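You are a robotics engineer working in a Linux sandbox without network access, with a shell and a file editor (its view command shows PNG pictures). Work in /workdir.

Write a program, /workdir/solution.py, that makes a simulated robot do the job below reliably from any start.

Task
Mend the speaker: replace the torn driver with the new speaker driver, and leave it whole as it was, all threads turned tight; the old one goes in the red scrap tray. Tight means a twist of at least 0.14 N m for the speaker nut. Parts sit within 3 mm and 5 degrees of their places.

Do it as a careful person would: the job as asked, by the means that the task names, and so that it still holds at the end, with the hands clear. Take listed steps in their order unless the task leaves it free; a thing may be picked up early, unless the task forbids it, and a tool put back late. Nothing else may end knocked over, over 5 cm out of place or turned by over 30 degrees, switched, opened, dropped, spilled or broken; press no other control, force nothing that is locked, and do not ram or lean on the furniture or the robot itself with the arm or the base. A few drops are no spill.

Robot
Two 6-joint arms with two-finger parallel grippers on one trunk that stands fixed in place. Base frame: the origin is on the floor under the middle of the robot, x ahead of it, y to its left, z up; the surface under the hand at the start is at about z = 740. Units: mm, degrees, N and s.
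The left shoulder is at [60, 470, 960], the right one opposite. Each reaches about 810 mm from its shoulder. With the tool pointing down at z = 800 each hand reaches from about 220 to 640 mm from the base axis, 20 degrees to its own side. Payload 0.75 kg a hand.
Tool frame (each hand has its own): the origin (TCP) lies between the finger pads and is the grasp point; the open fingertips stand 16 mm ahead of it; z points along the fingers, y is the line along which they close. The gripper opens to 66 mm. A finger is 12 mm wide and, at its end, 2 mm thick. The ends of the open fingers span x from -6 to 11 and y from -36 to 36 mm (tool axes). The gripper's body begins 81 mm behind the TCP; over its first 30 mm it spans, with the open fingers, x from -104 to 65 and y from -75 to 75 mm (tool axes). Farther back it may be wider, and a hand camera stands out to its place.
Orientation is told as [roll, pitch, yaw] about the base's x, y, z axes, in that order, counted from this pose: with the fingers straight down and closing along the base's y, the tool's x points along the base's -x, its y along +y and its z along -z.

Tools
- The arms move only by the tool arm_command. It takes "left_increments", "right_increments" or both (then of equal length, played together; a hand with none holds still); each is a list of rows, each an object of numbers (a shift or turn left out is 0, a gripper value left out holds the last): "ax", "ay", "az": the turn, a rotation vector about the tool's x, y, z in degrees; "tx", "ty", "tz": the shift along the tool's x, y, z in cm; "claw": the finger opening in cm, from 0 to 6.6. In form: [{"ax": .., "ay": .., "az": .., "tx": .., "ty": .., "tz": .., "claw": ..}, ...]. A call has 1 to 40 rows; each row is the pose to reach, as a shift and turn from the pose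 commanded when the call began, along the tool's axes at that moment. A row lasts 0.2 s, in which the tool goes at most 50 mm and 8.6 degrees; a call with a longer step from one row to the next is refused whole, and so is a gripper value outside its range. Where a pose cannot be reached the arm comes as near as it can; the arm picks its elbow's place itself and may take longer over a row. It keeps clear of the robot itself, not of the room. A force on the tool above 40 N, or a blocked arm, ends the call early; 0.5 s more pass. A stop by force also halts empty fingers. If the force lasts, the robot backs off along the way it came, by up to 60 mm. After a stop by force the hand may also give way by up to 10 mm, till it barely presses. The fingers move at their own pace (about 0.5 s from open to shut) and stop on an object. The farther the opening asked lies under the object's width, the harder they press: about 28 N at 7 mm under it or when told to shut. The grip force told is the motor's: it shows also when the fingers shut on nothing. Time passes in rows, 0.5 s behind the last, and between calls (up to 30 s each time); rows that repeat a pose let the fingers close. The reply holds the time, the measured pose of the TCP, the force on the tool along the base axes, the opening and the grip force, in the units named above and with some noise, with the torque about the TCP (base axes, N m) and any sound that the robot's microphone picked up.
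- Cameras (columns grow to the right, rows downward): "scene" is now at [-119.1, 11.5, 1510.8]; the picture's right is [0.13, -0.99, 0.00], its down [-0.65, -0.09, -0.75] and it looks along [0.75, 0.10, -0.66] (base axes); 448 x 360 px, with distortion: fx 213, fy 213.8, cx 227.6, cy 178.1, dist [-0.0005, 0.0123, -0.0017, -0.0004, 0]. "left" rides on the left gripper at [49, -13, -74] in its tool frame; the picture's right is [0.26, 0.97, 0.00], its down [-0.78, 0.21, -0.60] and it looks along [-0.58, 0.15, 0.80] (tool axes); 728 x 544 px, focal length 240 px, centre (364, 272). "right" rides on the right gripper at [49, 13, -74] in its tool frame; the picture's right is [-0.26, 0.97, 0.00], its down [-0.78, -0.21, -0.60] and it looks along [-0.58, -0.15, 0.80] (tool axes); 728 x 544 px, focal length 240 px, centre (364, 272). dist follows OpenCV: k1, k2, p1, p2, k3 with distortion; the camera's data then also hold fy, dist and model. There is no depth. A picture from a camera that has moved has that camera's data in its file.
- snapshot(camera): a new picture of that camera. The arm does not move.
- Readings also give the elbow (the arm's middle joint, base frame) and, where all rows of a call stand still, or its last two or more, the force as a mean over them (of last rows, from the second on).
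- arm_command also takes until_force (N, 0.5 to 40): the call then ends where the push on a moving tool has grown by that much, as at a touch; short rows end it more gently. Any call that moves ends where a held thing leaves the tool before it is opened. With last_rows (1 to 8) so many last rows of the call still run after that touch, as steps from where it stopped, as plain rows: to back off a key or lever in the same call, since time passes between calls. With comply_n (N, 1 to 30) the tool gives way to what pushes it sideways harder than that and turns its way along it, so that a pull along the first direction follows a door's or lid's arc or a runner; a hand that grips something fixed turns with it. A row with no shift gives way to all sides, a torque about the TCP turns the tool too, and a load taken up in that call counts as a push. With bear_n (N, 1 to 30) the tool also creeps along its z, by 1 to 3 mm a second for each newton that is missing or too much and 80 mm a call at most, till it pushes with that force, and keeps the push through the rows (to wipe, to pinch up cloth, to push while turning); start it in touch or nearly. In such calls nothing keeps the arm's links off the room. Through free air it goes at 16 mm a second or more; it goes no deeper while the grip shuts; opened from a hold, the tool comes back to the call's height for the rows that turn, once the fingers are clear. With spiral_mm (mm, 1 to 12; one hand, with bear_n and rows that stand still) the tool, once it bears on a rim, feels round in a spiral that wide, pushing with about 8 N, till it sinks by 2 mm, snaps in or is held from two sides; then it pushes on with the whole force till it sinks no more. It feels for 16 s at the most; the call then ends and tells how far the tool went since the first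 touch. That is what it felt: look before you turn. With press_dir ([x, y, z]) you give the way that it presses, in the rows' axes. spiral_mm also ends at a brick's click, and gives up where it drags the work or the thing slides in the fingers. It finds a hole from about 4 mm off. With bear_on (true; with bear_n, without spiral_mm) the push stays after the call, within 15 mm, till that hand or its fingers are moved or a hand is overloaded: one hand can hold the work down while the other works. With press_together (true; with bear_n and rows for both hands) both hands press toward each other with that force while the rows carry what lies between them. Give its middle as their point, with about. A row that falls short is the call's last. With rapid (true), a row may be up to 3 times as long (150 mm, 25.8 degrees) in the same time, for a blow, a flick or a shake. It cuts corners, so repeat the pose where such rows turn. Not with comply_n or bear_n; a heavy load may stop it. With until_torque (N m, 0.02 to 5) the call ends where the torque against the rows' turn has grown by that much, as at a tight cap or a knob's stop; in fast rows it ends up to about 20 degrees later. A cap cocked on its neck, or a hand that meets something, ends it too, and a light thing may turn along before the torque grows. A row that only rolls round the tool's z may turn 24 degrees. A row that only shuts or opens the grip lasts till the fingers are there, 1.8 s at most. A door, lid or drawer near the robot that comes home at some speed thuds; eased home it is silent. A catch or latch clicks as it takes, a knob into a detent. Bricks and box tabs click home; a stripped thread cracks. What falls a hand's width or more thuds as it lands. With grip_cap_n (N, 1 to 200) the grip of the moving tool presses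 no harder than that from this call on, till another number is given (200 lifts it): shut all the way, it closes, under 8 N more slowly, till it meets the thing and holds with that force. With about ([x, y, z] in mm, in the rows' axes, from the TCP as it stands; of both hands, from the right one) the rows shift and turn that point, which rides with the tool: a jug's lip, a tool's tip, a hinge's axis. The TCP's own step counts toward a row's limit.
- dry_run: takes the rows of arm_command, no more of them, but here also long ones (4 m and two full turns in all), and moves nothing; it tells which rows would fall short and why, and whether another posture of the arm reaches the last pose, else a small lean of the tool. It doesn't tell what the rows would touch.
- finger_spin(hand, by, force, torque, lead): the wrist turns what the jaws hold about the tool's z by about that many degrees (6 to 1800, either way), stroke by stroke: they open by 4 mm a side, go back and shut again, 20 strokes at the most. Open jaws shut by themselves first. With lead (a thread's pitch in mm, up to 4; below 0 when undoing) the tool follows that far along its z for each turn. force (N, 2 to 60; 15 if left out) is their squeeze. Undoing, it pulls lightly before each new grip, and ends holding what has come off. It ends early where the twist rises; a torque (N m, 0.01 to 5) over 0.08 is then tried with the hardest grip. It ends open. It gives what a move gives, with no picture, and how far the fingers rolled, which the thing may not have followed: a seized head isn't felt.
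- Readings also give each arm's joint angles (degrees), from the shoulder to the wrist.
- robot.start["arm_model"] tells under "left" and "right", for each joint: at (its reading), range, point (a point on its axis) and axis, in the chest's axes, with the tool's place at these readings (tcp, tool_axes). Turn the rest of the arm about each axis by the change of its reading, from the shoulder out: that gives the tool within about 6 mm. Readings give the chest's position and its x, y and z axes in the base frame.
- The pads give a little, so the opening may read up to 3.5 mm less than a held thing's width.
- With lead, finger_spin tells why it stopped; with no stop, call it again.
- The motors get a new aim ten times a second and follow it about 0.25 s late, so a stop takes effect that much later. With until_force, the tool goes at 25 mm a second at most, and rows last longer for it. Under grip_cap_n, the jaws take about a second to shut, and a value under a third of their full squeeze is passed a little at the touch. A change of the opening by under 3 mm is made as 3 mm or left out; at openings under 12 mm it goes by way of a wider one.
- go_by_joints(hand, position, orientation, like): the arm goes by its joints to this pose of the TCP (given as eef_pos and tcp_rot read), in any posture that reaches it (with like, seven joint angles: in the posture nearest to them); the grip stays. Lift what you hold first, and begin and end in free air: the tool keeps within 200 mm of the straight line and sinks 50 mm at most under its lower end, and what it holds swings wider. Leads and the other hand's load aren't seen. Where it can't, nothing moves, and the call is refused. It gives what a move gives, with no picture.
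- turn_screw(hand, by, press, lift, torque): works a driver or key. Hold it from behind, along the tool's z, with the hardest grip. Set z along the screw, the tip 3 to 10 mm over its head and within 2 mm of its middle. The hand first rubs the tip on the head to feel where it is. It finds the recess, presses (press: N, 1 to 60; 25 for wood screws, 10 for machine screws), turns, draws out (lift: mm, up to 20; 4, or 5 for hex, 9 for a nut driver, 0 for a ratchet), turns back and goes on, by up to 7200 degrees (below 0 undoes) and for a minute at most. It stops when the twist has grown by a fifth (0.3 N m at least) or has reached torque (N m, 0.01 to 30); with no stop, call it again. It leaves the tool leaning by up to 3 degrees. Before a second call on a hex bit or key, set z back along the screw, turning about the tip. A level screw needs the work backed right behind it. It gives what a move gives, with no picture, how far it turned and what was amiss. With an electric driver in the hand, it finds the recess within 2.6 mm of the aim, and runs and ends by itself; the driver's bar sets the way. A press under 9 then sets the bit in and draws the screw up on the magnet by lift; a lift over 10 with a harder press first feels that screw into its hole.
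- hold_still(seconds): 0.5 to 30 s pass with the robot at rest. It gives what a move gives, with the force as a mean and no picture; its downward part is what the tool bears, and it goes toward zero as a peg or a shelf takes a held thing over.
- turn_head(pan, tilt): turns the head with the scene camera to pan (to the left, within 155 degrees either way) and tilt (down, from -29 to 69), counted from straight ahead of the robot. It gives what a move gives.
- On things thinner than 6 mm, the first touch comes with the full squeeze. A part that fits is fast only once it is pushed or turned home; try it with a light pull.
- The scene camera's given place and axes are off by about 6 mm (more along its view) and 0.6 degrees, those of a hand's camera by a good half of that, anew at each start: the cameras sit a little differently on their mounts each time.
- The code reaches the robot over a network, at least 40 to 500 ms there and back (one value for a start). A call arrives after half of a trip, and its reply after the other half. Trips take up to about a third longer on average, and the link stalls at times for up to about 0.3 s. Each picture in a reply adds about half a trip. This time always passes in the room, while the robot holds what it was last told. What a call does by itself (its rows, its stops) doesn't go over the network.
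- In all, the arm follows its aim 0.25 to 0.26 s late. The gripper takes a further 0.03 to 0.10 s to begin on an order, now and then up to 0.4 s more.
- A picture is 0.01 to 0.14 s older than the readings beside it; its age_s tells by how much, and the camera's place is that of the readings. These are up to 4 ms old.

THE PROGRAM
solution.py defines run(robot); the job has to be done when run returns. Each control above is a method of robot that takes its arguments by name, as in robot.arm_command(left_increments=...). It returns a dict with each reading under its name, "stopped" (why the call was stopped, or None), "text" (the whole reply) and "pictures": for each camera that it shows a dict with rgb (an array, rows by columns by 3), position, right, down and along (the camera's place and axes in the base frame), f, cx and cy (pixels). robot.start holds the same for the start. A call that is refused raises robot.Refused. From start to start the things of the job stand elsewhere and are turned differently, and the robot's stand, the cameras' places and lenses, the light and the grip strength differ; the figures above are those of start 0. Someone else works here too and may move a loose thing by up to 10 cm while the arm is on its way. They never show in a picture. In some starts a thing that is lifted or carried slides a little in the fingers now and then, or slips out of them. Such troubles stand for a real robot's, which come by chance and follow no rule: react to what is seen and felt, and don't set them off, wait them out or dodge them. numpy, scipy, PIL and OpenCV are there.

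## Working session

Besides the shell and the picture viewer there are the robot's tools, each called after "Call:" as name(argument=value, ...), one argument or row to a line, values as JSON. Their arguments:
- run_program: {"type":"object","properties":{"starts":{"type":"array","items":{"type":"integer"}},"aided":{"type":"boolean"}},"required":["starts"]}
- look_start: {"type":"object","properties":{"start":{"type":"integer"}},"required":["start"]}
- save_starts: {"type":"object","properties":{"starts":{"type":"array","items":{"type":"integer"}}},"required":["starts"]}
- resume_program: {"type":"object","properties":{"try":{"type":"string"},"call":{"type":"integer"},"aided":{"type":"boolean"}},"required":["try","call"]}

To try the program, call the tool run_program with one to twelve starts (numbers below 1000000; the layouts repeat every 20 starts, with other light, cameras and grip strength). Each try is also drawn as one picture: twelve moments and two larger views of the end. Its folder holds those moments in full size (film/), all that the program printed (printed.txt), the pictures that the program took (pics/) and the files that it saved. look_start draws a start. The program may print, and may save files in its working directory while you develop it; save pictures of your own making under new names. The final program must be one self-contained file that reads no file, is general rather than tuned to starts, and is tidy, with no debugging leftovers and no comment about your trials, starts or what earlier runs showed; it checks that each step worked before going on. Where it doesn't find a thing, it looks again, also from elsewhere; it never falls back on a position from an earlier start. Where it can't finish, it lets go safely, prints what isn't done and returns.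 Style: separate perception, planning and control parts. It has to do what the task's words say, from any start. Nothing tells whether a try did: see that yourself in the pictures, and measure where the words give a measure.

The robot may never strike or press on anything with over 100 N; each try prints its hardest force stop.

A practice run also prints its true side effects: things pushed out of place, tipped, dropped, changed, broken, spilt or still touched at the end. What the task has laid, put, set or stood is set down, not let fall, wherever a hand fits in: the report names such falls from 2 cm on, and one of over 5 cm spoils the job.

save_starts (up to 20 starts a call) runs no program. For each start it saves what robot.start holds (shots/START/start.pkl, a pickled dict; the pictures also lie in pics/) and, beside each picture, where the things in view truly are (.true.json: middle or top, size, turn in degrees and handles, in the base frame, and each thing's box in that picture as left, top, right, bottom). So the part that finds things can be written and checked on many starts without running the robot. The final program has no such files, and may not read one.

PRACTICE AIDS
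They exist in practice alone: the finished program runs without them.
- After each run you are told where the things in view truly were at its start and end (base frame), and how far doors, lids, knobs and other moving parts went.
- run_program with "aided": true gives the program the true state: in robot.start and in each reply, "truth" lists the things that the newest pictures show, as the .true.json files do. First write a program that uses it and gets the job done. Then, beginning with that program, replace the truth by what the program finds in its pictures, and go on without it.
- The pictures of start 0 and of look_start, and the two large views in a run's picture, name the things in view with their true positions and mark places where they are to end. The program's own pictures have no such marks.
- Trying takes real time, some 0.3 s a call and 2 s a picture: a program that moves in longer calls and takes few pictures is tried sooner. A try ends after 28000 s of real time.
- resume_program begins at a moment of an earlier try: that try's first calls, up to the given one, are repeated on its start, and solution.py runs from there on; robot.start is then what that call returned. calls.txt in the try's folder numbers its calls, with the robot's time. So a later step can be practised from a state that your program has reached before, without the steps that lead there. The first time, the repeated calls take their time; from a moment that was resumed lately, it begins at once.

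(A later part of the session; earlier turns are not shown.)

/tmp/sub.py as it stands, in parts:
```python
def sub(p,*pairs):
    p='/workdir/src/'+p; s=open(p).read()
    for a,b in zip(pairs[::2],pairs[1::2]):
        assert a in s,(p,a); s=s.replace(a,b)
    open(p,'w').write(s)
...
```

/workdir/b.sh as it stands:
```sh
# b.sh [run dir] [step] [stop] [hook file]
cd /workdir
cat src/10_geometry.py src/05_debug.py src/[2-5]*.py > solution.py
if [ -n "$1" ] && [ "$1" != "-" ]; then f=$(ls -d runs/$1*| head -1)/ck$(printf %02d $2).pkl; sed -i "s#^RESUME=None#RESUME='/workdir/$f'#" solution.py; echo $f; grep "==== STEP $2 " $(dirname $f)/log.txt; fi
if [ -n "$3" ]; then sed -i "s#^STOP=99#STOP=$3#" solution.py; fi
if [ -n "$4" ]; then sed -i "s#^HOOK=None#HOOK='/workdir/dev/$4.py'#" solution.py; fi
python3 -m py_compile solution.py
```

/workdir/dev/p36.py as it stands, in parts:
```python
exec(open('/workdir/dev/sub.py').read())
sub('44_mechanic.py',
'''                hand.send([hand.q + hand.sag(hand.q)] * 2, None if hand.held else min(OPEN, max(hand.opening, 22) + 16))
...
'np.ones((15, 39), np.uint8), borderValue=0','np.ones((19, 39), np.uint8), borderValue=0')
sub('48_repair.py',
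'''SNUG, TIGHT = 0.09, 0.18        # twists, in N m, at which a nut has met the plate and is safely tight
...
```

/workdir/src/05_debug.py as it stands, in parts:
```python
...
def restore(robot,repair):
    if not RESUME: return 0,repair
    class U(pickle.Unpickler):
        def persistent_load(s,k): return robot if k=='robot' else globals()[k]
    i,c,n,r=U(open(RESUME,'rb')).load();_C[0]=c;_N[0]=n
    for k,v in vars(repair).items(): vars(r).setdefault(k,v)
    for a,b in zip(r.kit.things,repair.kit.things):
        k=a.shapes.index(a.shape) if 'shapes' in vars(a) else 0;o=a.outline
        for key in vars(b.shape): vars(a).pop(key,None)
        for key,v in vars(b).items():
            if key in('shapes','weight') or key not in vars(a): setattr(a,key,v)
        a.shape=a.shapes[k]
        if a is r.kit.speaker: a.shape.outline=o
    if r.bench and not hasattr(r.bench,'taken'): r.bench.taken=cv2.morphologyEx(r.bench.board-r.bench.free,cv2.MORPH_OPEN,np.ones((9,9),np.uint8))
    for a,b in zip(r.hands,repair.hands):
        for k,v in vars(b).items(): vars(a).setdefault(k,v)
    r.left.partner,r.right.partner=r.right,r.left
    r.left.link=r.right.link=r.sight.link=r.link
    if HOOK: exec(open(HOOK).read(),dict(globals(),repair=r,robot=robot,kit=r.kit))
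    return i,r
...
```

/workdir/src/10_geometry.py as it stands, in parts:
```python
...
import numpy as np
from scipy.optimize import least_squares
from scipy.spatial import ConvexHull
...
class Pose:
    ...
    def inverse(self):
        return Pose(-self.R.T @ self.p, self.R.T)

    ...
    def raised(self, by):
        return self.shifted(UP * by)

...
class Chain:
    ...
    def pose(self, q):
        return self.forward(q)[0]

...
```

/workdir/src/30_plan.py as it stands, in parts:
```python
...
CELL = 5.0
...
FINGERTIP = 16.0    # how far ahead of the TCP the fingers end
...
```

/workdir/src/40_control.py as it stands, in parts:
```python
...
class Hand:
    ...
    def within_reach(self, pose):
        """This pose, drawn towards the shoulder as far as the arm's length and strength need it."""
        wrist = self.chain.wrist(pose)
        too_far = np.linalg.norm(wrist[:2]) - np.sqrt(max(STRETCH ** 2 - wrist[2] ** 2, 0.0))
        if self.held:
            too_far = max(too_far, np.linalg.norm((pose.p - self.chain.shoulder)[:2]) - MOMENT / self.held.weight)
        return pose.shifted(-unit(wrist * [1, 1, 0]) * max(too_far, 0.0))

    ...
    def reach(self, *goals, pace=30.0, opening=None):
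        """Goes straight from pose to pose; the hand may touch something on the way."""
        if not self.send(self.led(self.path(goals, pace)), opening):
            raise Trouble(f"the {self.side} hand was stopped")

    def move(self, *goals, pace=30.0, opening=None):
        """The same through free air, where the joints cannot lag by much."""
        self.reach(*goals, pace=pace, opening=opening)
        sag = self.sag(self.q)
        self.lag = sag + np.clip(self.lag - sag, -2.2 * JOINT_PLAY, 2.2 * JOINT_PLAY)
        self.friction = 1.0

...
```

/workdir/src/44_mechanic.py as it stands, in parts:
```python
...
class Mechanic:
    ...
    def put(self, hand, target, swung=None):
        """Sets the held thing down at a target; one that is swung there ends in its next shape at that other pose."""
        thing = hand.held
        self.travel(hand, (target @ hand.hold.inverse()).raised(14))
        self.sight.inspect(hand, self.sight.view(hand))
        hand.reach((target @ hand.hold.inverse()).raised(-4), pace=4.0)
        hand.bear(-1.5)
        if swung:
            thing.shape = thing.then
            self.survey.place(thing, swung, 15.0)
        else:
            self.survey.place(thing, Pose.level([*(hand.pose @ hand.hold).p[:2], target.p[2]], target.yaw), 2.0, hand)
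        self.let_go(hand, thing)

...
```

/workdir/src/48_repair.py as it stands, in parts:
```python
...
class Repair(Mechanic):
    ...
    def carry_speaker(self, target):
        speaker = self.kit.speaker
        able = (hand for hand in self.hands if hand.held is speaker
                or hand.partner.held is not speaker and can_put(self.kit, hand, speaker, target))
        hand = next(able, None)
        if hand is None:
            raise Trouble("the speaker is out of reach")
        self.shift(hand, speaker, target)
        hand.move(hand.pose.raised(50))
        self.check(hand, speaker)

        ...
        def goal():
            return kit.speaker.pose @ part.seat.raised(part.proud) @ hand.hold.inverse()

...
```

```bash
cd /workdir; cat > dev/p37.py <<'E'
exec(open('/workdir/dev/sub.py').read())
sub('10_geometry.py','from scipy.optimize','from scipy.ndimage import distance_transform_edt\nfrom scipy.optimize')
sub('05_debug.py',"    for a,b in zip(r.hands,repair.hands):\n","    if r.bench and not hasattr(r.bench,'inset'): r.bench.inset=CELL*distance_transform_edt(np.pad(r.bench.board,1))[1:-1,1:-1]\n    if r.kit.nuts[0] not in r.peaks: r.peaks={n:[] for n in r.kit.nuts}\n    for a,b in zip(r.hands,repair.hands):\n")
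sub('48_repair.py','''        hand.move(hand.pose.raised(50))
''','''        hand.move(hand.within_reach(hand.pose.raised(50)))
''')
sub('44_mechanic.py','''        hand.reach((target @ hand.hold.inverse()).raised(-4), pace=4.0)
''','''        goal = target @ hand.hold.inverse()
        hand.reach(goal.raised(max(target.p[2] + FINGERTIP - goal.p[2], 0.0) - 4), pace=4.0)
''')
E
python3 dev/p37.py; sh b.sh -; cat dev/plancheck.py | head -60; cat dev/ck.py
```

```text
exec(open('/workdir/dev/env.py').read())
import builtins
class R: pass
def calls(): return 0
Link=lambda r:r
def P(p): return None if p is None else (tuple(int(v) for v in p.p[:2]),round(p.yaw))
for i in (map(int,sys.argv[1:]) if sys.argv[1:] else range(20)):
    r=R();r.start=start(i);T=truths(i);L,Rr=Hand(r,'left'),Hand(r,'right');kit=Kit()
    b=T['work board'];s=T['speaker body'];d=T['speaker driver'];t=T['scrap tray']
    kit.speaker.pose=Pose.level([*s['centre'][:2],BOARD],90+wrap(s['yaw']-90,180));kit.spare.pose=Pose.level([*d['centre'][:2],BOARD]);kit.tray.pose=Pose.level([*t['centre'][:2],TABLE],t['yaw'])
    bench=Bench.__new__(Bench);bench.kit=kit
    x, y = np.meshgrid(np.arange(200, 680, CELL), np.arange(-330, 600, CELL), indexing="ij");bench.cells=np.dstack([x, y, np.full(x.shape, BOARD)])
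    loc=Pose.level(b['centre'],b['yaw']+90).local(bench.cells);bench.free=np.uint8((loc[...,0]>-265)&(loc[...,0]<77-30)&(np.abs(loc[...,1])<305))
    bench.taken=np.uint8((loc[...,0]>47)&(loc[...,0]<265)&(np.abs(loc[...,1])<200));work=bench.work_place();out=[f"{i} w{P(work)[0]}"];t0=time.time()
    def lean(c): return round(np.degrees(np.arccos(abs(c.grip.R[2,2]))))
    def C(h,th,tg,into=False):
        c=plan_carry(kit,h,th,tg,into);return f"{h.side[0]}{lean(c)}" if c else 'FAIL'
    blocked=work_footprints(kit,work);H=[L,Rr]
    def hand_on(th,near,fp=()):
        try: h,pl=plan_handing(bench,H,th,L,near,fp)
        except TypeError: out.append('FAIL '+th.name);print(out);return
        out.append(f"{th.name[:3]} {P(th.pose)[0] if th.pose else ''}>{P(pl)[0]}{'' if pl.yaw else 'X'} {'' if h.held else C(h,th,pl)}");th.pose=pl
    if touches(kit.spare,blocked) or not can_take(kit,L,kit.spare,kit.spare.pose): hand_on(kit.spare,kit.spare.pose.p[:2],blocked)
    out.append('spk '+(C(L,kit.speaker,work) if plan_carry(kit,L,kit.speaker,work) else C(Rr,kit.speaker,work)));kit.speaker.pose=work
    def aside(part,off,lean=0):
        kit.set_seated(part,False);L.held=part;L.hold=grip_pose(part,0,lean).inverse();hand_on(part,work.apply([*off,0])[:2]);L.held=None
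    aside(kit.grille,(0,-110),-22)
    if not can_take(kit,L,kit.spare,kit.spare.pose): hand_on(kit.spare,kit.spare.pose.p[:2])
    aside(kit.nuts[0],(-70,88));aside(kit.nuts[1],(70,88));aside(kit.plate,(200,-60))
    for x in(-27.,27.): kit.set_well(x);out.append(C(Rr,kit.torn,kit.tray.pose.raised(4)))
    kit.set_seated(kit.torn,False)
    for part in(kit.spare,kit.plate,*kit.nuts,kit.grille):
        if C(L,part,work@part.seat,True)=='FAIL': hand_on(part,RELAY_PLACE)
        out.append(C(L,part,work@part.seat,True));kit.set_seated(part,True)
    print('|'.join(out).replace(', ',','),round(time.time()-t0,1))
exec(open('/workdir/dev/env.py').read())
_note=note
os.chdir('/tmp');exec(compile(open('/workdir/src/05_debug.py').read(),'dbg','exec'));os.chdir('/workdir')
note=_note
def load(run,step):
    global RESUME
    RESUME=glob.glob(f'/workdir/runs/{run}*')[0]+f'/ck{step:02d}.pkl'
    class R:
        Refused=Exception
    cwd=os.getcwd();os.chdir('/tmp')
    r=Counted(R());fresh=Repair(r);i,rep=restore(r,fresh);os.chdir(cwd)
    return rep
def P(p): return None if p is None else (tuple(int(v) for v in p.p[:2]),round(p.yaw))
def plot(rep,extra=(),sc=0.6):
    b=rep.bench;im=np.dstack([b.board*60+b.free*100,b.board*60+b.free*160,b.board*60+b.taken*120]).astype(np.uint8)
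    im=cv2.resize(im,None,fx=5,fy=5,interpolation=cv2.INTER_NEAREST)
    for t,p in list(rep.kit.footprints())+list(extra):
        c=p.apply(np.array([[1,1,0],[1,-1,0],[-1,-1,0],[-1,1,0]])*[*t.half,0])[:,:2]-b.cells[0,0,:2]
        cv2.polylines(im,[c[:,::-1].astype(np.int32)],True,(255,255,255),2)
    return cv2.resize(im[::-1,::-1],None,fx=sc,fy=sc,interpolation=cv2.INTER_AREA)
```

```bash
cd /workdir; sed -i 's/b=rep.bench;im=np.dstack/b=rep.bench;b.board=np.uint8(b.inset>0);im=np.dstack/' dev/ck.py; cat dev/plancheck2.py | head -30; timeout 550 python3 dev/plancheck2.py 036 034 2>&1 | cut -c1-250
```

```text
exec(open('/workdir/dev/ck.py').read())
runs=sys.argv[1:] or '034_start60 034_start81 034_start82 034_start63 034_start84 034_start85 034_start66 034_start87 033_start48 034_start69 034_start70 033_start71 034_start92 034_start93 033_start74 033_start75 033_start76 031_start37 033_start78 031_start39'.split()
ims=[]
for run in runs:
    rep=load(run,1);kit=rep.kit;bench=rep.bench;L,Rr=H=rep.hands;work=bench.work_place();out=[f"{run} w{P(work)[0]}"];t0=time.time()
    def lean(c): return round(np.degrees(np.arccos(abs(c.grip.R[2,2]))))
    def C(h,th,tg,into=False):
        c=kit.where(th) and plan_carry(kit,h,th,tg,into);return f"{h.side[0]}{lean(c)}" if c else 'FAIL'
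    blocked=work_footprints(kit,work)
    def hand_on(th,near,fp=()):
        try: h,pl=plan_handing(bench,H,th,L,near,fp)
        except TypeError: out.append('FAIL '+th.name);return
        out.append(f"{th.name[:3]} {P(th.pose)[0] if th.pose else ''}>{P(pl)[0]}{'' if pl.yaw else 'X'} {'' if h.held else C(h,th,pl)}");th.pose=pl
    if touches(kit.spare,blocked) or not can_take(kit,L,kit.spare,kit.spare.pose): hand_on(kit.spare,kit.spare.pose.p[:2],blocked)
    out.append('spk '+(C(L,kit.speaker,work) if plan_carry(kit,L,kit.speaker,work) else C(Rr,kit.speaker,work)));kit.speaker.pose=work
    def aside(part,off,lean=0):
        kit.set_seated(part,False);L.held=part;L.hold=grip_pose(part,0,lean).inverse();hand_on(part,work.apply([*off,0])[:2]);L.held=None
    aside(kit.grille,(0,-110),-22)
    if not can_take(kit,L,kit.spare,kit.spare.pose): hand_on(kit.spare,kit.spare.pose.p[:2])
    aside(kit.nuts[0],(-70,88));aside(kit.nuts[1],(70,88));aside(kit.plate,(200,-60))
    im=plot(rep,sc=0.35);cv2.putText(im,run,(3,14),0,.45,(0,255,255),1);ims.append(im)
    for x in(-27.,27.): kit.set_well(x);out.append(C(Rr,kit.torn,kit.tray.pose.raised(4)))
    kit.set_seated(kit.torn,False)
    for part in(kit.spare,kit.plate,*kit.nuts,kit.grille):
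        if part.pose and C(L,part,work@part.seat,True)=='FAIL': hand_on(part,RELAY_PLACE)
        out.append(C(L,part,work@part.seat,True));kit.set_seated(part,True)
    print('|'.join(out).replace(', ',','),round(time.time()-t0,1))
grid(ims,4,'/workdir/pics/a.png')
036 w(355,95)|new (584,18)>(470,70) r50|spk l0|gri >(550,170) |nut >(310,-40) |nut >(300,250) |cla >(440,290) |r15|r33|l0|l0|l0|l0|l0 1.0
034 w(355,95)|spk r20|gri >(520,120) |nut >(300,-40) |nut >(300,250) |cla >(410,310) |r15|r33|l0|l0|l0|l0|l0 0.4
```

```bash
cd /workdir; timeout 550 python3 dev/plancheck2.py $(ls runs | grep '^03[46]_') 033_start48 033_start71 033_start74 033_start75 033_start76 031_start37 033_start78 031_start39 2>&1 | cut -c1-250
```

```text
034_start60 w(355,95)|new (448,-10)>(450,50) r25|spk l0|gri >(530,140) |nut >(290,-40) |nut >(310,250) |cla >(410,300) |r15|r33|l0|l0|l0|l0|l0 0.9
034_start63 w(355,95)|new (313,161)>(260,160) l0|spk l0|gri >(470,90) |nut >(260,20) |nut >(270,220) |cla >(410,300) |r15|r33|l0|l0|l0|l0|l0 0.7
034_start66 w(355,95)|new (398,142)>(450,140) l0|spk l0|gri >(440,280) |nut >(260,20) |nut >(260,160) |cla >(340,300) |r15|r33|l0|l0|l0|l0|l0 0.9
034_start69 w(355,95)|spk l0|gri >(410,270)X |nut >(260,20) |nut >(260,160) |cla >(410,370)X |r15|r33|l0|l0|l0|l0|l0 0.6
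034_start70 w(355,95)|new (393,-57)>(260,-60) r0|spk l0|gri >(460,220) |nut >(260,20) |nut >(260,160) |cla >(320,280)X |r15|r33|l0|l0|l0|l0|l0 0.9
034_start81 w(355,95)|spk l0|gri >(460,250)X |nut >(280,20)X |nut >(290,230) |cla >(410,390) |r15|r33|l0|l0|l0|l0|l0 0.6
034_start82 w(355,95)|new (564,125)>(540,150) l15|spk l0|gri >(460,220) |nut >(450,50) |nut >(320,250) |cla >(380,340) |r15|r33|l0|l0|l0|l0|l0 1.0
034_start84 w(355,95)|new (389,-66)>(260,-70) r0|spk l0|gri >(470,90) |nut >(260,20) |nut >(260,160) |cla >(410,300) |r15|r33|l0|l0|l0|l0|l0 0.9
034_start85 w(355,95)|new (331,99)>(260,100) l0|spk l0|gri >(470,90) |nut >(260,20) |nut >(260,170) |cla >(410,300) |r15|r33|l0|l0|l0|l0|l0 0.7
034_start87 w(355,95)|spk r20|gri >(520,120) |nut >(300,-40) |nut >(300,250) |cla >(410,310) |r15|r33|l0|l0|l0|l0|l0 0.5
034_start92 w(355,95)|spk l0|gri >(470,90) |nut >(260,20) |nut >(260,160) |cla >(460,290) |r15|r33|l0|l0|l0|l0|l0 0.6
034_start93 w(355,95)|FAIL new driver|spk l0|gri >(470,90) |new (504,-107)>(310,-50) r0|nut >(280,20)X |nut >(270,160)X |cla >(410,290)X |r15|r33|l0|l0|l0|l0|l0 4.0
036_start105 w(355,95)|new (330,98)>(260,100) l0|spk l0|gri >(470,90) |nut >(260,20) |nut >(260,170) |cla >(410,300) |r15|r33|l0|l0|l0|l0|l0 0.8
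036_start107 w(355,95)|spk r20|gri >(520,120) |nut >(290,-40) |nut >(290,230) |cla >(370,300) |r15|r33|l0|l0|l0|l0|l0 0.7
036_start108 w(355,95)|new (441,23)>(450,50) l15|spk l0|gri >(470,190) |nut >(260,20) |nut >(260,160) |cla >(390,310) |r15|r33|l0|l0|l0|l0|l0 0.8
036_start110 w(355,95)|new (401,-64)>(260,-60) r0|spk l0|gri >(470,90) |nut >(260,20) |nut >(260,160) |cla >(410,280)X |r15|r33|l0|l0|l0|l0|l0 1.0
036_start111 w(355,95)|spk l0|gri >(470,90) |nut >(320,-40) |nut >(340,250) |cla >(410,300) |r15|r33|l0|l0|l0|l0|l0 0.6
036_start113 w(355,95)|FAIL new driver|spk l0|gri >(470,90) |new (500,-104)>(310,-50) r0|nut >(270,30)X |nut >(270,160)X |cla >(410,290)X |r15|r33|l0|l0|l0|l0|l0 3.6
036_start114 w(355,95)|spk l0|gri >(460,250) |nut >(260,20) |nut >(260,160) |cla >(360,300) |r15|r33|l0|l0|l0|l0|l0 0.6
036_start115 w(355,95)|new (484,19)>(450,50) l15|spk l0|gri >(530,140) |nut >(320,-40) |nut >(320,250) |cla >(410,300) |r15|r33|l0|l0|l0|l0|l0 1.0
036_start116 w(355,95)|spk l0|gri >(470,90) |nut >(280,20)X |nut >(290,230) |cla >(470,290) |r15|r33|l0|l0|l0|l0|l0 0.7
036_start117 w(355,95)|new (584,18)>(470,70) r50|spk l0|gri >(550,170) |nut >(310,-40) |nut >(300,250) |cla >(440,290) |r15|r33|l0|l0|l0|l0|l0 1.2
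036_start118 w(355,95)|new (471,-59)>(450,50) r25|spk l0|gri >(450,230) |nut >(260,20) |nut >(260,160) |cla >(350,300) |r15|r33|l0|l0|l0|l0|l0 0.9
036_start119 w(355,95)|new (531,-116)>(260,-70) r15|spk l0|gri >(470,90) |nut >(270,20)X |nut >(270,160)X |cla >(440,290) |r15|r33|l0|l0|l0|l0|l0 3.1
033_start48 w(355,95)|spk l0|gri >(470,170) |nut >(260,20) |nut >(260,160) |cla >(390,300) |r15|r33|l0|l0|l0|l0|l0 0.6
033_start71 w(365,95)|spk l0|gri >(480,90) |nut >(330,-40) |nut >(350,250) |cla >(420,300) |r15|r33|l0|l0|l0|l0|l0 0.6
033_start74 w(355,95)|spk l0|gri >(460,250) |nut >(260,20) |nut >(260,160) |cla >(360,300) |r15|r33|l0|l0|l0|l0|l0 0.6
033_start75 w(355,95)|new (488,25)>(460,60) l15|spk l0|gri >(540,150) |nut >(330,-40) |nut >(320,250) |cla >(410,300) |r15|r33|l0|l0|l0|l0|l0 1.0
033_start76 w(355,95)|spk l0|gri >(470,90) |nut >(280,20)X |nut >(280,160)X |cla >(470,290) |r15|r33|l0|l0|l0|l0|l0 0.6
031_start37 w(355,95)|FAIL new driver|spk l0|gri >(470,90) |new (601,18)>(550,170) l42|nut >(310,-40) |nut >(290,230) |cla >(410,300) |r15|r33|l0|l0|l0|l0|l0 1.2
033_start78 w(355,95)|new (470,-57)>(450,50) r25|spk l0|gri >(470,190) |nut >(260,20) |nut >(260,160) |cla >(390,310) |r15|r33|l0|l0|l0|l0|l0 1.0
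031_start39 w(355,95)|new (534,-110)>(260,-70) r15|spk l0|gri >(470,90) |nut >(260,20) |nut >(270,160)X |cla >(410,300) |r15|r33|l0|l0|l0|l0|l0 2.7
```

Call:
run_program(
  starts=[120,121,122,123,124,126,129,131,132,135,138,139],
  aided=true,
)

```text
start 120: the program ran to its end; ended at 1781 s after 586 calls; force stops 0; side effects: none; picture: runs/038_start120/film.png
truly, at the start (base frame, mm): speaker body middle [518.0, 199.0, 789.0], turned -121.0 degrees; speaker driver middle [446.0, -21.0, 763.0], turned 27.0 degrees; speaker grille middle [518.0, 199.0, 817.0], turned -121.0 degrees; red scrap tray top [558.0, -215.0, 744.0], turned -94.0 degrees; work board middle [541.0, 184.0, 745.0], turned -94.0 degrees; speaker leaflet middle [714.0, 173.0, 883.0], turned -94.0 degrees; scrap tray middle [558.0, -215.0, 750.0], turned -94.0 degrees
truly, at the end (base frame, mm): speaker body middle [521.0, 197.0, 789.0], turned -120.0 degrees; speaker grille middle [521.0, 197.0, 817.0], turned -120.0 degrees; torn driver middle [561.0, -215.0, 757.0], turned -161.0 degrees; red scrap tray top [559.0, -214.0, 744.0], turned -94.0 degrees; scrap tray middle [559.0, -214.0, 750.0], turned -94.0 degrees; work board middle [542.0, 185.0, 745.0], turned -94.0 degrees
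A nut is turned tight with 0.22 N m.
A nut is turned tight with 0.25 N m.
The speaker is mended and the torn driver lies in the scrap tray.

start 121: the program ran to its end; ended at 1850 s after 675 calls; force stops 0; side effects: none; picture: runs/038_start121/film.png
truly, at the start (base frame, mm): speaker body middle [492.0, 384.0, 789.0], turned -72.0 degrees; speaker driver middle [509.0, 171.0, 763.0], turned 33.0 degrees; speaker grille middle [492.0, 384.0, 817.0], turned -72.0 degrees; red scrap tray top [565.0, -197.0, 744.0], turned -117.0 degrees; work board middle [543.0, 226.0, 745.0], turned -91.0 degrees; scrap tray middle [565.0, -197.0, 750.0], turned -117.0 degrees; speaker leaflet middle [716.0, 223.0, 883.0], turned -91.0 degrees
truly, at the end (base frame, mm): speaker body middle [493.0, 391.0, 789.0], turned -71.0 degrees; speaker grille middle [493.0, 391.0, 817.0], turned -71.0 degrees; torn driver middle [568.0, -195.0, 757.0], turned -146.0 degrees; red scrap tray top [566.0, -197.0, 744.0], turned -117.0 degrees; work board middle [543.0, 226.0, 745.0], turned -91.0 degrees; scrap tray middle [566.0, -197.0, 750.0], turned -117.0 degrees
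A nut is turned tight with 0.19 N m.
A nut is turned tight with 0.22 N m.
The speaker is mended and the torn driver lies in the scrap tray.

start 122: the program ran to its end; ended at 989 s after 345 calls; force stops 3, the hardest at 45 N; side effects: none; picture: runs/038_start122/film.png
truly, at the start (base frame, mm): speaker body middle [437.0, 280.0, 789.0], turned -131.0 degrees; speaker driver middle [553.0, 124.0, 763.0], turned -155.0 degrees; speaker grille middle [437.0, 280.0, 817.0], turned -131.0 degrees; red scrap tray top [547.0, -194.0, 744.0], turned -71.0 degrees; work board middle [551.0, 243.0, 745.0], turned -93.0 degrees; scrap tray middle [547.0, -194.0, 750.0], turned -71.0 degrees; speaker leaflet middle [724.0, 233.0, 883.0], turned -93.0 degrees
truly, at the end (base frame, mm): speaker body middle [418.0, 128.0, 778.0], turned -91.0 degrees; speaker driver middle [541.0, 144.0, 763.0], turned -154.0 degrees; driver clamp middle [444.0, 128.0, 778.0], turned -91.0 degrees; speaker nut middle [456.0, 198.0, 778.0], turned -91.0 degrees; speaker nut middle [453.0, 58.0, 778.0], turned -91.0 degrees; speaker grille middle [471.0, 143.0, 817.0], turned 162.0 degrees; torn driver middle [426.0, 101.0, 778.0], turned -91.0 degrees; red scrap tray top [547.0, -194.0, 744.0], turned -71.0 degrees; work board middle [551.0, 243.0, 745.0], turned -93.0 degrees; scrap tray middle [547.0, -194.0, 750.0], turned -71.0 degrees
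Gave up taking the first nut off, as the speaker was not found.
Not done: taking the first nut off; taking the second nut off; taking the clamp plate off; finding the torn driver; putting the torn driver in the scrap tray; fitting the new driver; fitting the clamp plate; screwing the first nut on; screwing the second nut on and tight; screwing the first nut tight; pressing the grille on; putting the speaker back; making sure that the grille is latched; drawing the hands back.

start 123: the program ran to its end; ended at 1704 s after 586 calls; force stops 0; side effects: none; picture: runs/038_start123/film.png
truly, at the start (base frame, mm): speaker body middle [476.0, 280.0, 789.0], turned -107.0 degrees; speaker driver middle [308.0, 162.0, 763.0], turned -125.0 degrees; speaker grille middle [476.0, 280.0, 817.0], turned -107.0 degrees; red scrap tray top [390.0, -284.0, 744.0], turned -111.0 degrees; work board middle [463.0, 148.0, 745.0], turned -92.0 degrees; scrap tray middle [390.0, -284.0, 750.0], turned -111.0 degrees; speaker leaflet middle [637.0, 141.0, 883.0], turned -92.0 degrees
truly, at the end (base frame, mm): speaker body middle [482.0, 285.0, 789.0], turned -104.0 degrees; speaker grille middle [482.0, 285.0, 817.0], turned -104.0 degrees; torn driver middle [393.0, -284.0, 757.0], turned -141.0 degrees; red scrap tray top [392.0, -283.0, 744.0], turned -111.0 degrees; scrap tray middle [392.0, -283.0, 750.0], turned -111.0 degrees; work board middle [464.0, 148.0, 745.0], turned -92.0 degrees
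A nut is turned tight with 0.23 N m.
A nut is turned tight with 0.23 N m.
The speaker is mended and the torn driver lies in the scrap tray.

start 124: the program ran to its end; ended at 1588 s after 556 calls; force stops 0; side effects: none; picture: runs/038_start124/film.png
truly, at the start (base frame, mm): speaker body middle [422.0, 101.0, 789.0], turned -120.0 degrees; speaker driver middle [393.0, -67.0, 763.0], turned -46.0 degrees; speaker grille middle [422.0, 101.0, 817.0], turned -120.0 degrees; red scrap tray top [398.0, -292.0, 744.0], turned -86.0 degrees; work board middle [452.0, 130.0, 745.0], turned -91.0 degrees; speaker leaflet middle [626.0, 128.0, 883.0], turned -91.0 degrees; scrap tray middle [398.0, -292.0, 750.0], turned -86.0 degrees
truly, at the end (base frame, mm): speaker body middle [419.0, 100.0, 789.0], turned -121.0 degrees; speaker grille middle [419.0, 100.0, 817.0], turned -121.0 degrees; torn driver middle [401.0, -292.0, 757.0], turned -138.0 degrees; red scrap tray top [399.0, -292.0, 744.0], turned -86.0 degrees; scrap tray middle [399.0, -292.0, 750.0], turned -86.0 degrees; work board middle [453.0, 130.0, 745.0], turned -91.0 degrees
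A nut is turned tight with 0.20 N m.
A nut is turned tight with 0.24 N m.
The speaker is mended and the torn driver lies in the scrap tray.

start 126: the program ran to its end; ended at 1837 s after 646 calls; force stops 0; side effects: none; picture: runs/038_start126/film.png
truly, at the start (base frame, mm): speaker body middle [428.0, 383.0, 789.0], turned -137.0 degrees; speaker driver middle [392.0, 137.0, 763.0], turned 125.0 degrees; speaker grille middle [428.0, 383.0, 817.0], turned -137.0 degrees; red scrap tray top [444.0, -163.0, 744.0], turned -95.0 degrees; scrap tray middle [444.0, -163.0, 750.0], turned -95.0 degrees; work board middle [448.0, 241.0, 745.0], turned -91.0 degrees; speaker leaflet middle [621.0, 236.0, 883.0], turned -91.0 degrees
truly, at the end (base frame, mm): speaker body middle [430.0, 386.0, 789.0], turned -135.0 degrees; speaker grille middle [430.0, 386.0, 817.0], turned -135.0 degrees; torn driver middle [447.0, -162.0, 757.0], turned -156.0 degrees; red scrap tray top [445.0, -162.0, 744.0], turned -95.0 degrees; work board middle [448.0, 240.0, 745.0], turned -91.0 degrees; speaker leaflet middle [622.0, 236.0, 883.0], turned -91.0 degrees; scrap tray middle [445.0, -162.0, 750.0], turned -95.0 degrees
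A nut is turned tight with 0.22 N m.
A nut is turned tight with 0.23 N m.
The speaker is mended and the torn driver lies in the scrap tray.

start 129: the program ran to its end; ended at 1704 s after 602 calls; force stops 0; side effects: none; picture: runs/038_start129/film.png
truly, at the start (base frame, mm): speaker body middle [308.0, -23.0, 789.0], turned -100.0 degrees; speaker driver middle [451.0, 195.0, 763.0], turned 68.0 degrees; speaker grille middle [308.0, -23.0, 817.0], turned -100.0 degrees; red scrap tray top [404.0, -289.0, 744.0], turned -74.0 degrees; scrap tray middle [404.0, -289.0, 750.0], turned -74.0 degrees; work board middle [468.0, 144.0, 745.0], turned -90.0 degrees; speaker leaflet middle [641.0, 144.0, 883.0], turned -90.0 degrees
truly, at the end (base frame, mm): speaker body middle [320.0, -31.0, 789.0], turned -102.0 degrees; speaker grille middle [320.0, -31.0, 817.0], turned -102.0 degrees; torn driver middle [406.0, -290.0, 757.0], turned -16.0 degrees; red scrap tray top [405.0, -288.0, 744.0], turned -74.0 degrees; scrap tray middle [405.0, -288.0, 750.0], turned -74.0 degrees; work board middle [468.0, 144.0, 745.0], turned -90.0 degrees
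A nut is turned tight with 0.23 N m.
A nut is turned tight with 0.23 N m.
The speaker is mended and the torn driver lies in the scrap tray.

start 131: the program ran to its end; ended at 1749 s after 618 calls; force stops 0; side effects: none; picture: runs/038_start131/film.png
truly, at the start (base frame, mm): speaker body middle [429.0, 184.0, 789.0], turned -58.0 degrees; speaker driver middle [598.0, 269.0, 763.0], turned 142.0 degrees; speaker grille middle [429.0, 184.0, 817.0], turned -58.0 degrees; red scrap tray top [544.0, -235.0, 744.0], turned -60.0 degrees; scrap tray middle [544.0, -235.0, 750.0], turned -60.0 degrees; work board middle [585.0, 189.0, 745.0], turned -94.0 degrees
truly, at the end (base frame, mm): speaker body middle [434.0, 179.0, 789.0], turned -58.0 degrees; speaker grille middle [434.0, 179.0, 817.0], turned -58.0 degrees; torn driver middle [548.0, -235.0, 757.0], turned -149.0 degrees; red scrap tray top [545.0, -234.0, 744.0], turned -60.0 degrees; scrap tray middle [545.0, -234.0, 750.0], turned -60.0 degrees
A nut is turned tight with 0.22 N m.
A nut is turned tight with 0.27 N m.
The speaker is mended and the torn driver lies in the scrap tray.

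start 132: the program ran to its end; ended at 1568 s after 576 calls; force stops 0; side effects: none; picture: runs/038_start132/film.png
truly, at the start (base frame, mm): speaker body middle [326.0, 106.0, 789.0], turned -88.0 degrees; speaker driver middle [393.0, 342.0, 763.0], turned -19.0 degrees; speaker grille middle [326.0, 106.0, 817.0], turned -88.0 degrees; red scrap tray top [322.0, -188.0, 744.0], turned -74.0 degrees; scrap tray middle [322.0, -188.0, 750.0], turned -74.0 degrees; work board middle [461.0, 208.0, 745.0], turned -88.0 degrees; speaker leaflet middle [635.0, 213.0, 883.0], turned -88.0 degrees
truly, at the end (base frame, mm): speaker body middle [334.0, 103.0, 789.0], turned -89.0 degrees; speaker grille middle [334.0, 103.0, 817.0], turned -89.0 degrees; torn driver middle [325.0, -187.0, 757.0], turned -133.0 degrees; red scrap tray top [323.0, -187.0, 744.0], turned -74.0 degrees; work board middle [461.0, 208.0, 745.0], turned -88.0 degrees; scrap tray middle [323.0, -187.0, 750.0], turned -74.0 degrees; speaker leaflet middle [635.0, 213.0, 883.0], turned -88.0 degrees
A nut is turned tight with 0.22 N m.
A nut is turned tight with 0.26 N m.
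The speaker is mended and the torn driver lies in the scrap tray.

start 135: the program ran to its end; ended at 2160 s after 736 calls; force stops 0; side effects: none; picture: runs/038_start135/film.png
truly, at the start (base frame, mm): speaker body middle [412.0, 229.0, 789.0], turned -65.0 degrees; speaker driver middle [476.0, 20.0, 763.0], turned -113.0 degrees; speaker grille middle [412.0, 229.0, 817.0], turned -65.0 degrees; red scrap tray top [545.0, -238.0, 744.0], turned -90.0 degrees; scrap tray middle [545.0, -238.0, 750.0], turned -90.0 degrees; work board middle [577.0, 169.0, 745.0], turned -86.0 degrees; speaker leaflet middle [750.0, 182.0, 883.0], turned -86.0 degrees
truly, at the end (base frame, mm): speaker body middle [421.0, 230.0, 789.0], turned -67.0 degrees; speaker grille middle [421.0, 230.0, 817.0], turned -67.0 degrees; torn driver middle [547.0, -236.0, 757.0], turned -150.0 degrees; red scrap tray top [545.0, -238.0, 744.0], turned -90.0 degrees; scrap tray middle [545.0, -238.0, 750.0], turned -90.0 degrees
A nut is turned tight with 0.20 N m.
A nut is turned tight with 0.21 N m.
The speaker is mended and the torn driver lies in the scrap tray.

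start 138: the program ran to its end; ended at 1492 s after 541 calls; force stops 0; side effects: none; picture: runs/038_start138/film.png
truly, at the start (base frame, mm): speaker body middle [402.0, 194.0, 789.0], turned -43.0 degrees; speaker driver middle [459.0, -58.0, 763.0], turned -66.0 degrees; speaker grille middle [402.0, 194.0, 817.0], turned -43.0 degrees; red scrap tray top [427.0, -270.0, 744.0], turned -81.0 degrees; scrap tray middle [427.0, -270.0, 750.0], turned -81.0 degrees; work board middle [478.0, 143.0, 745.0], turned -84.0 degrees; speaker leaflet middle [651.0, 160.0, 883.0], turned -84.0 degrees
truly, at the end (base frame, mm): speaker body middle [405.0, 193.0, 789.0], turned -43.0 degrees; speaker grille middle [405.0, 193.0, 817.0], turned -43.0 degrees; torn driver middle [432.0, -269.0, 757.0], turned -141.0 degrees; red scrap tray top [431.0, -268.0, 744.0], turned -81.0 degrees; scrap tray middle [431.0, -268.0, 750.0], turned -81.0 degrees; work board middle [479.0, 143.0, 745.0], turned -84.0 degrees
A nut is turned tight with 0.23 N m.
A nut is turned tight with 0.24 N m.
The speaker is mended and the torn driver lies in the scrap tray.

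start 139: the program ran to its end; ended at 1815 s after 618 calls; force stops 0; side effects: none; picture: runs/038_start139/film.png
truly, at the start (base frame, mm): speaker body middle [390.0, 91.0, 789.0], turned -59.0 degrees; speaker driver middle [522.0, -113.0, 763.0], turned -22.0 degrees; speaker grille middle [390.0, 91.0, 817.0], turned -59.0 degrees; red scrap tray top [530.0, -321.0, 744.0], turned -54.0 degrees; work board middle [522.0, 89.0, 745.0], turned -92.0 degrees; speaker leaflet middle [695.0, 82.0, 883.0], turned -92.0 degrees; scrap tray middle [530.0, -321.0, 750.0], turned -54.0 degrees
truly, at the end (base frame, mm): speaker body middle [387.0, 84.0, 789.0], turned -60.0 degrees; speaker grille middle [387.0, 84.0, 817.0], turned -60.0 degrees; torn driver middle [532.0, -321.0, 757.0], turned -173.0 degrees; red scrap tray top [532.0, -320.0, 744.0], turned -54.0 degrees; scrap tray middle [532.0, -320.0, 750.0], turned -54.0 degrees
A nut is turned tight with 0.20 N m.
A nut is turned tight with 0.22 N m.
The speaker is mended and the torn driver lies in the scrap tray.
```

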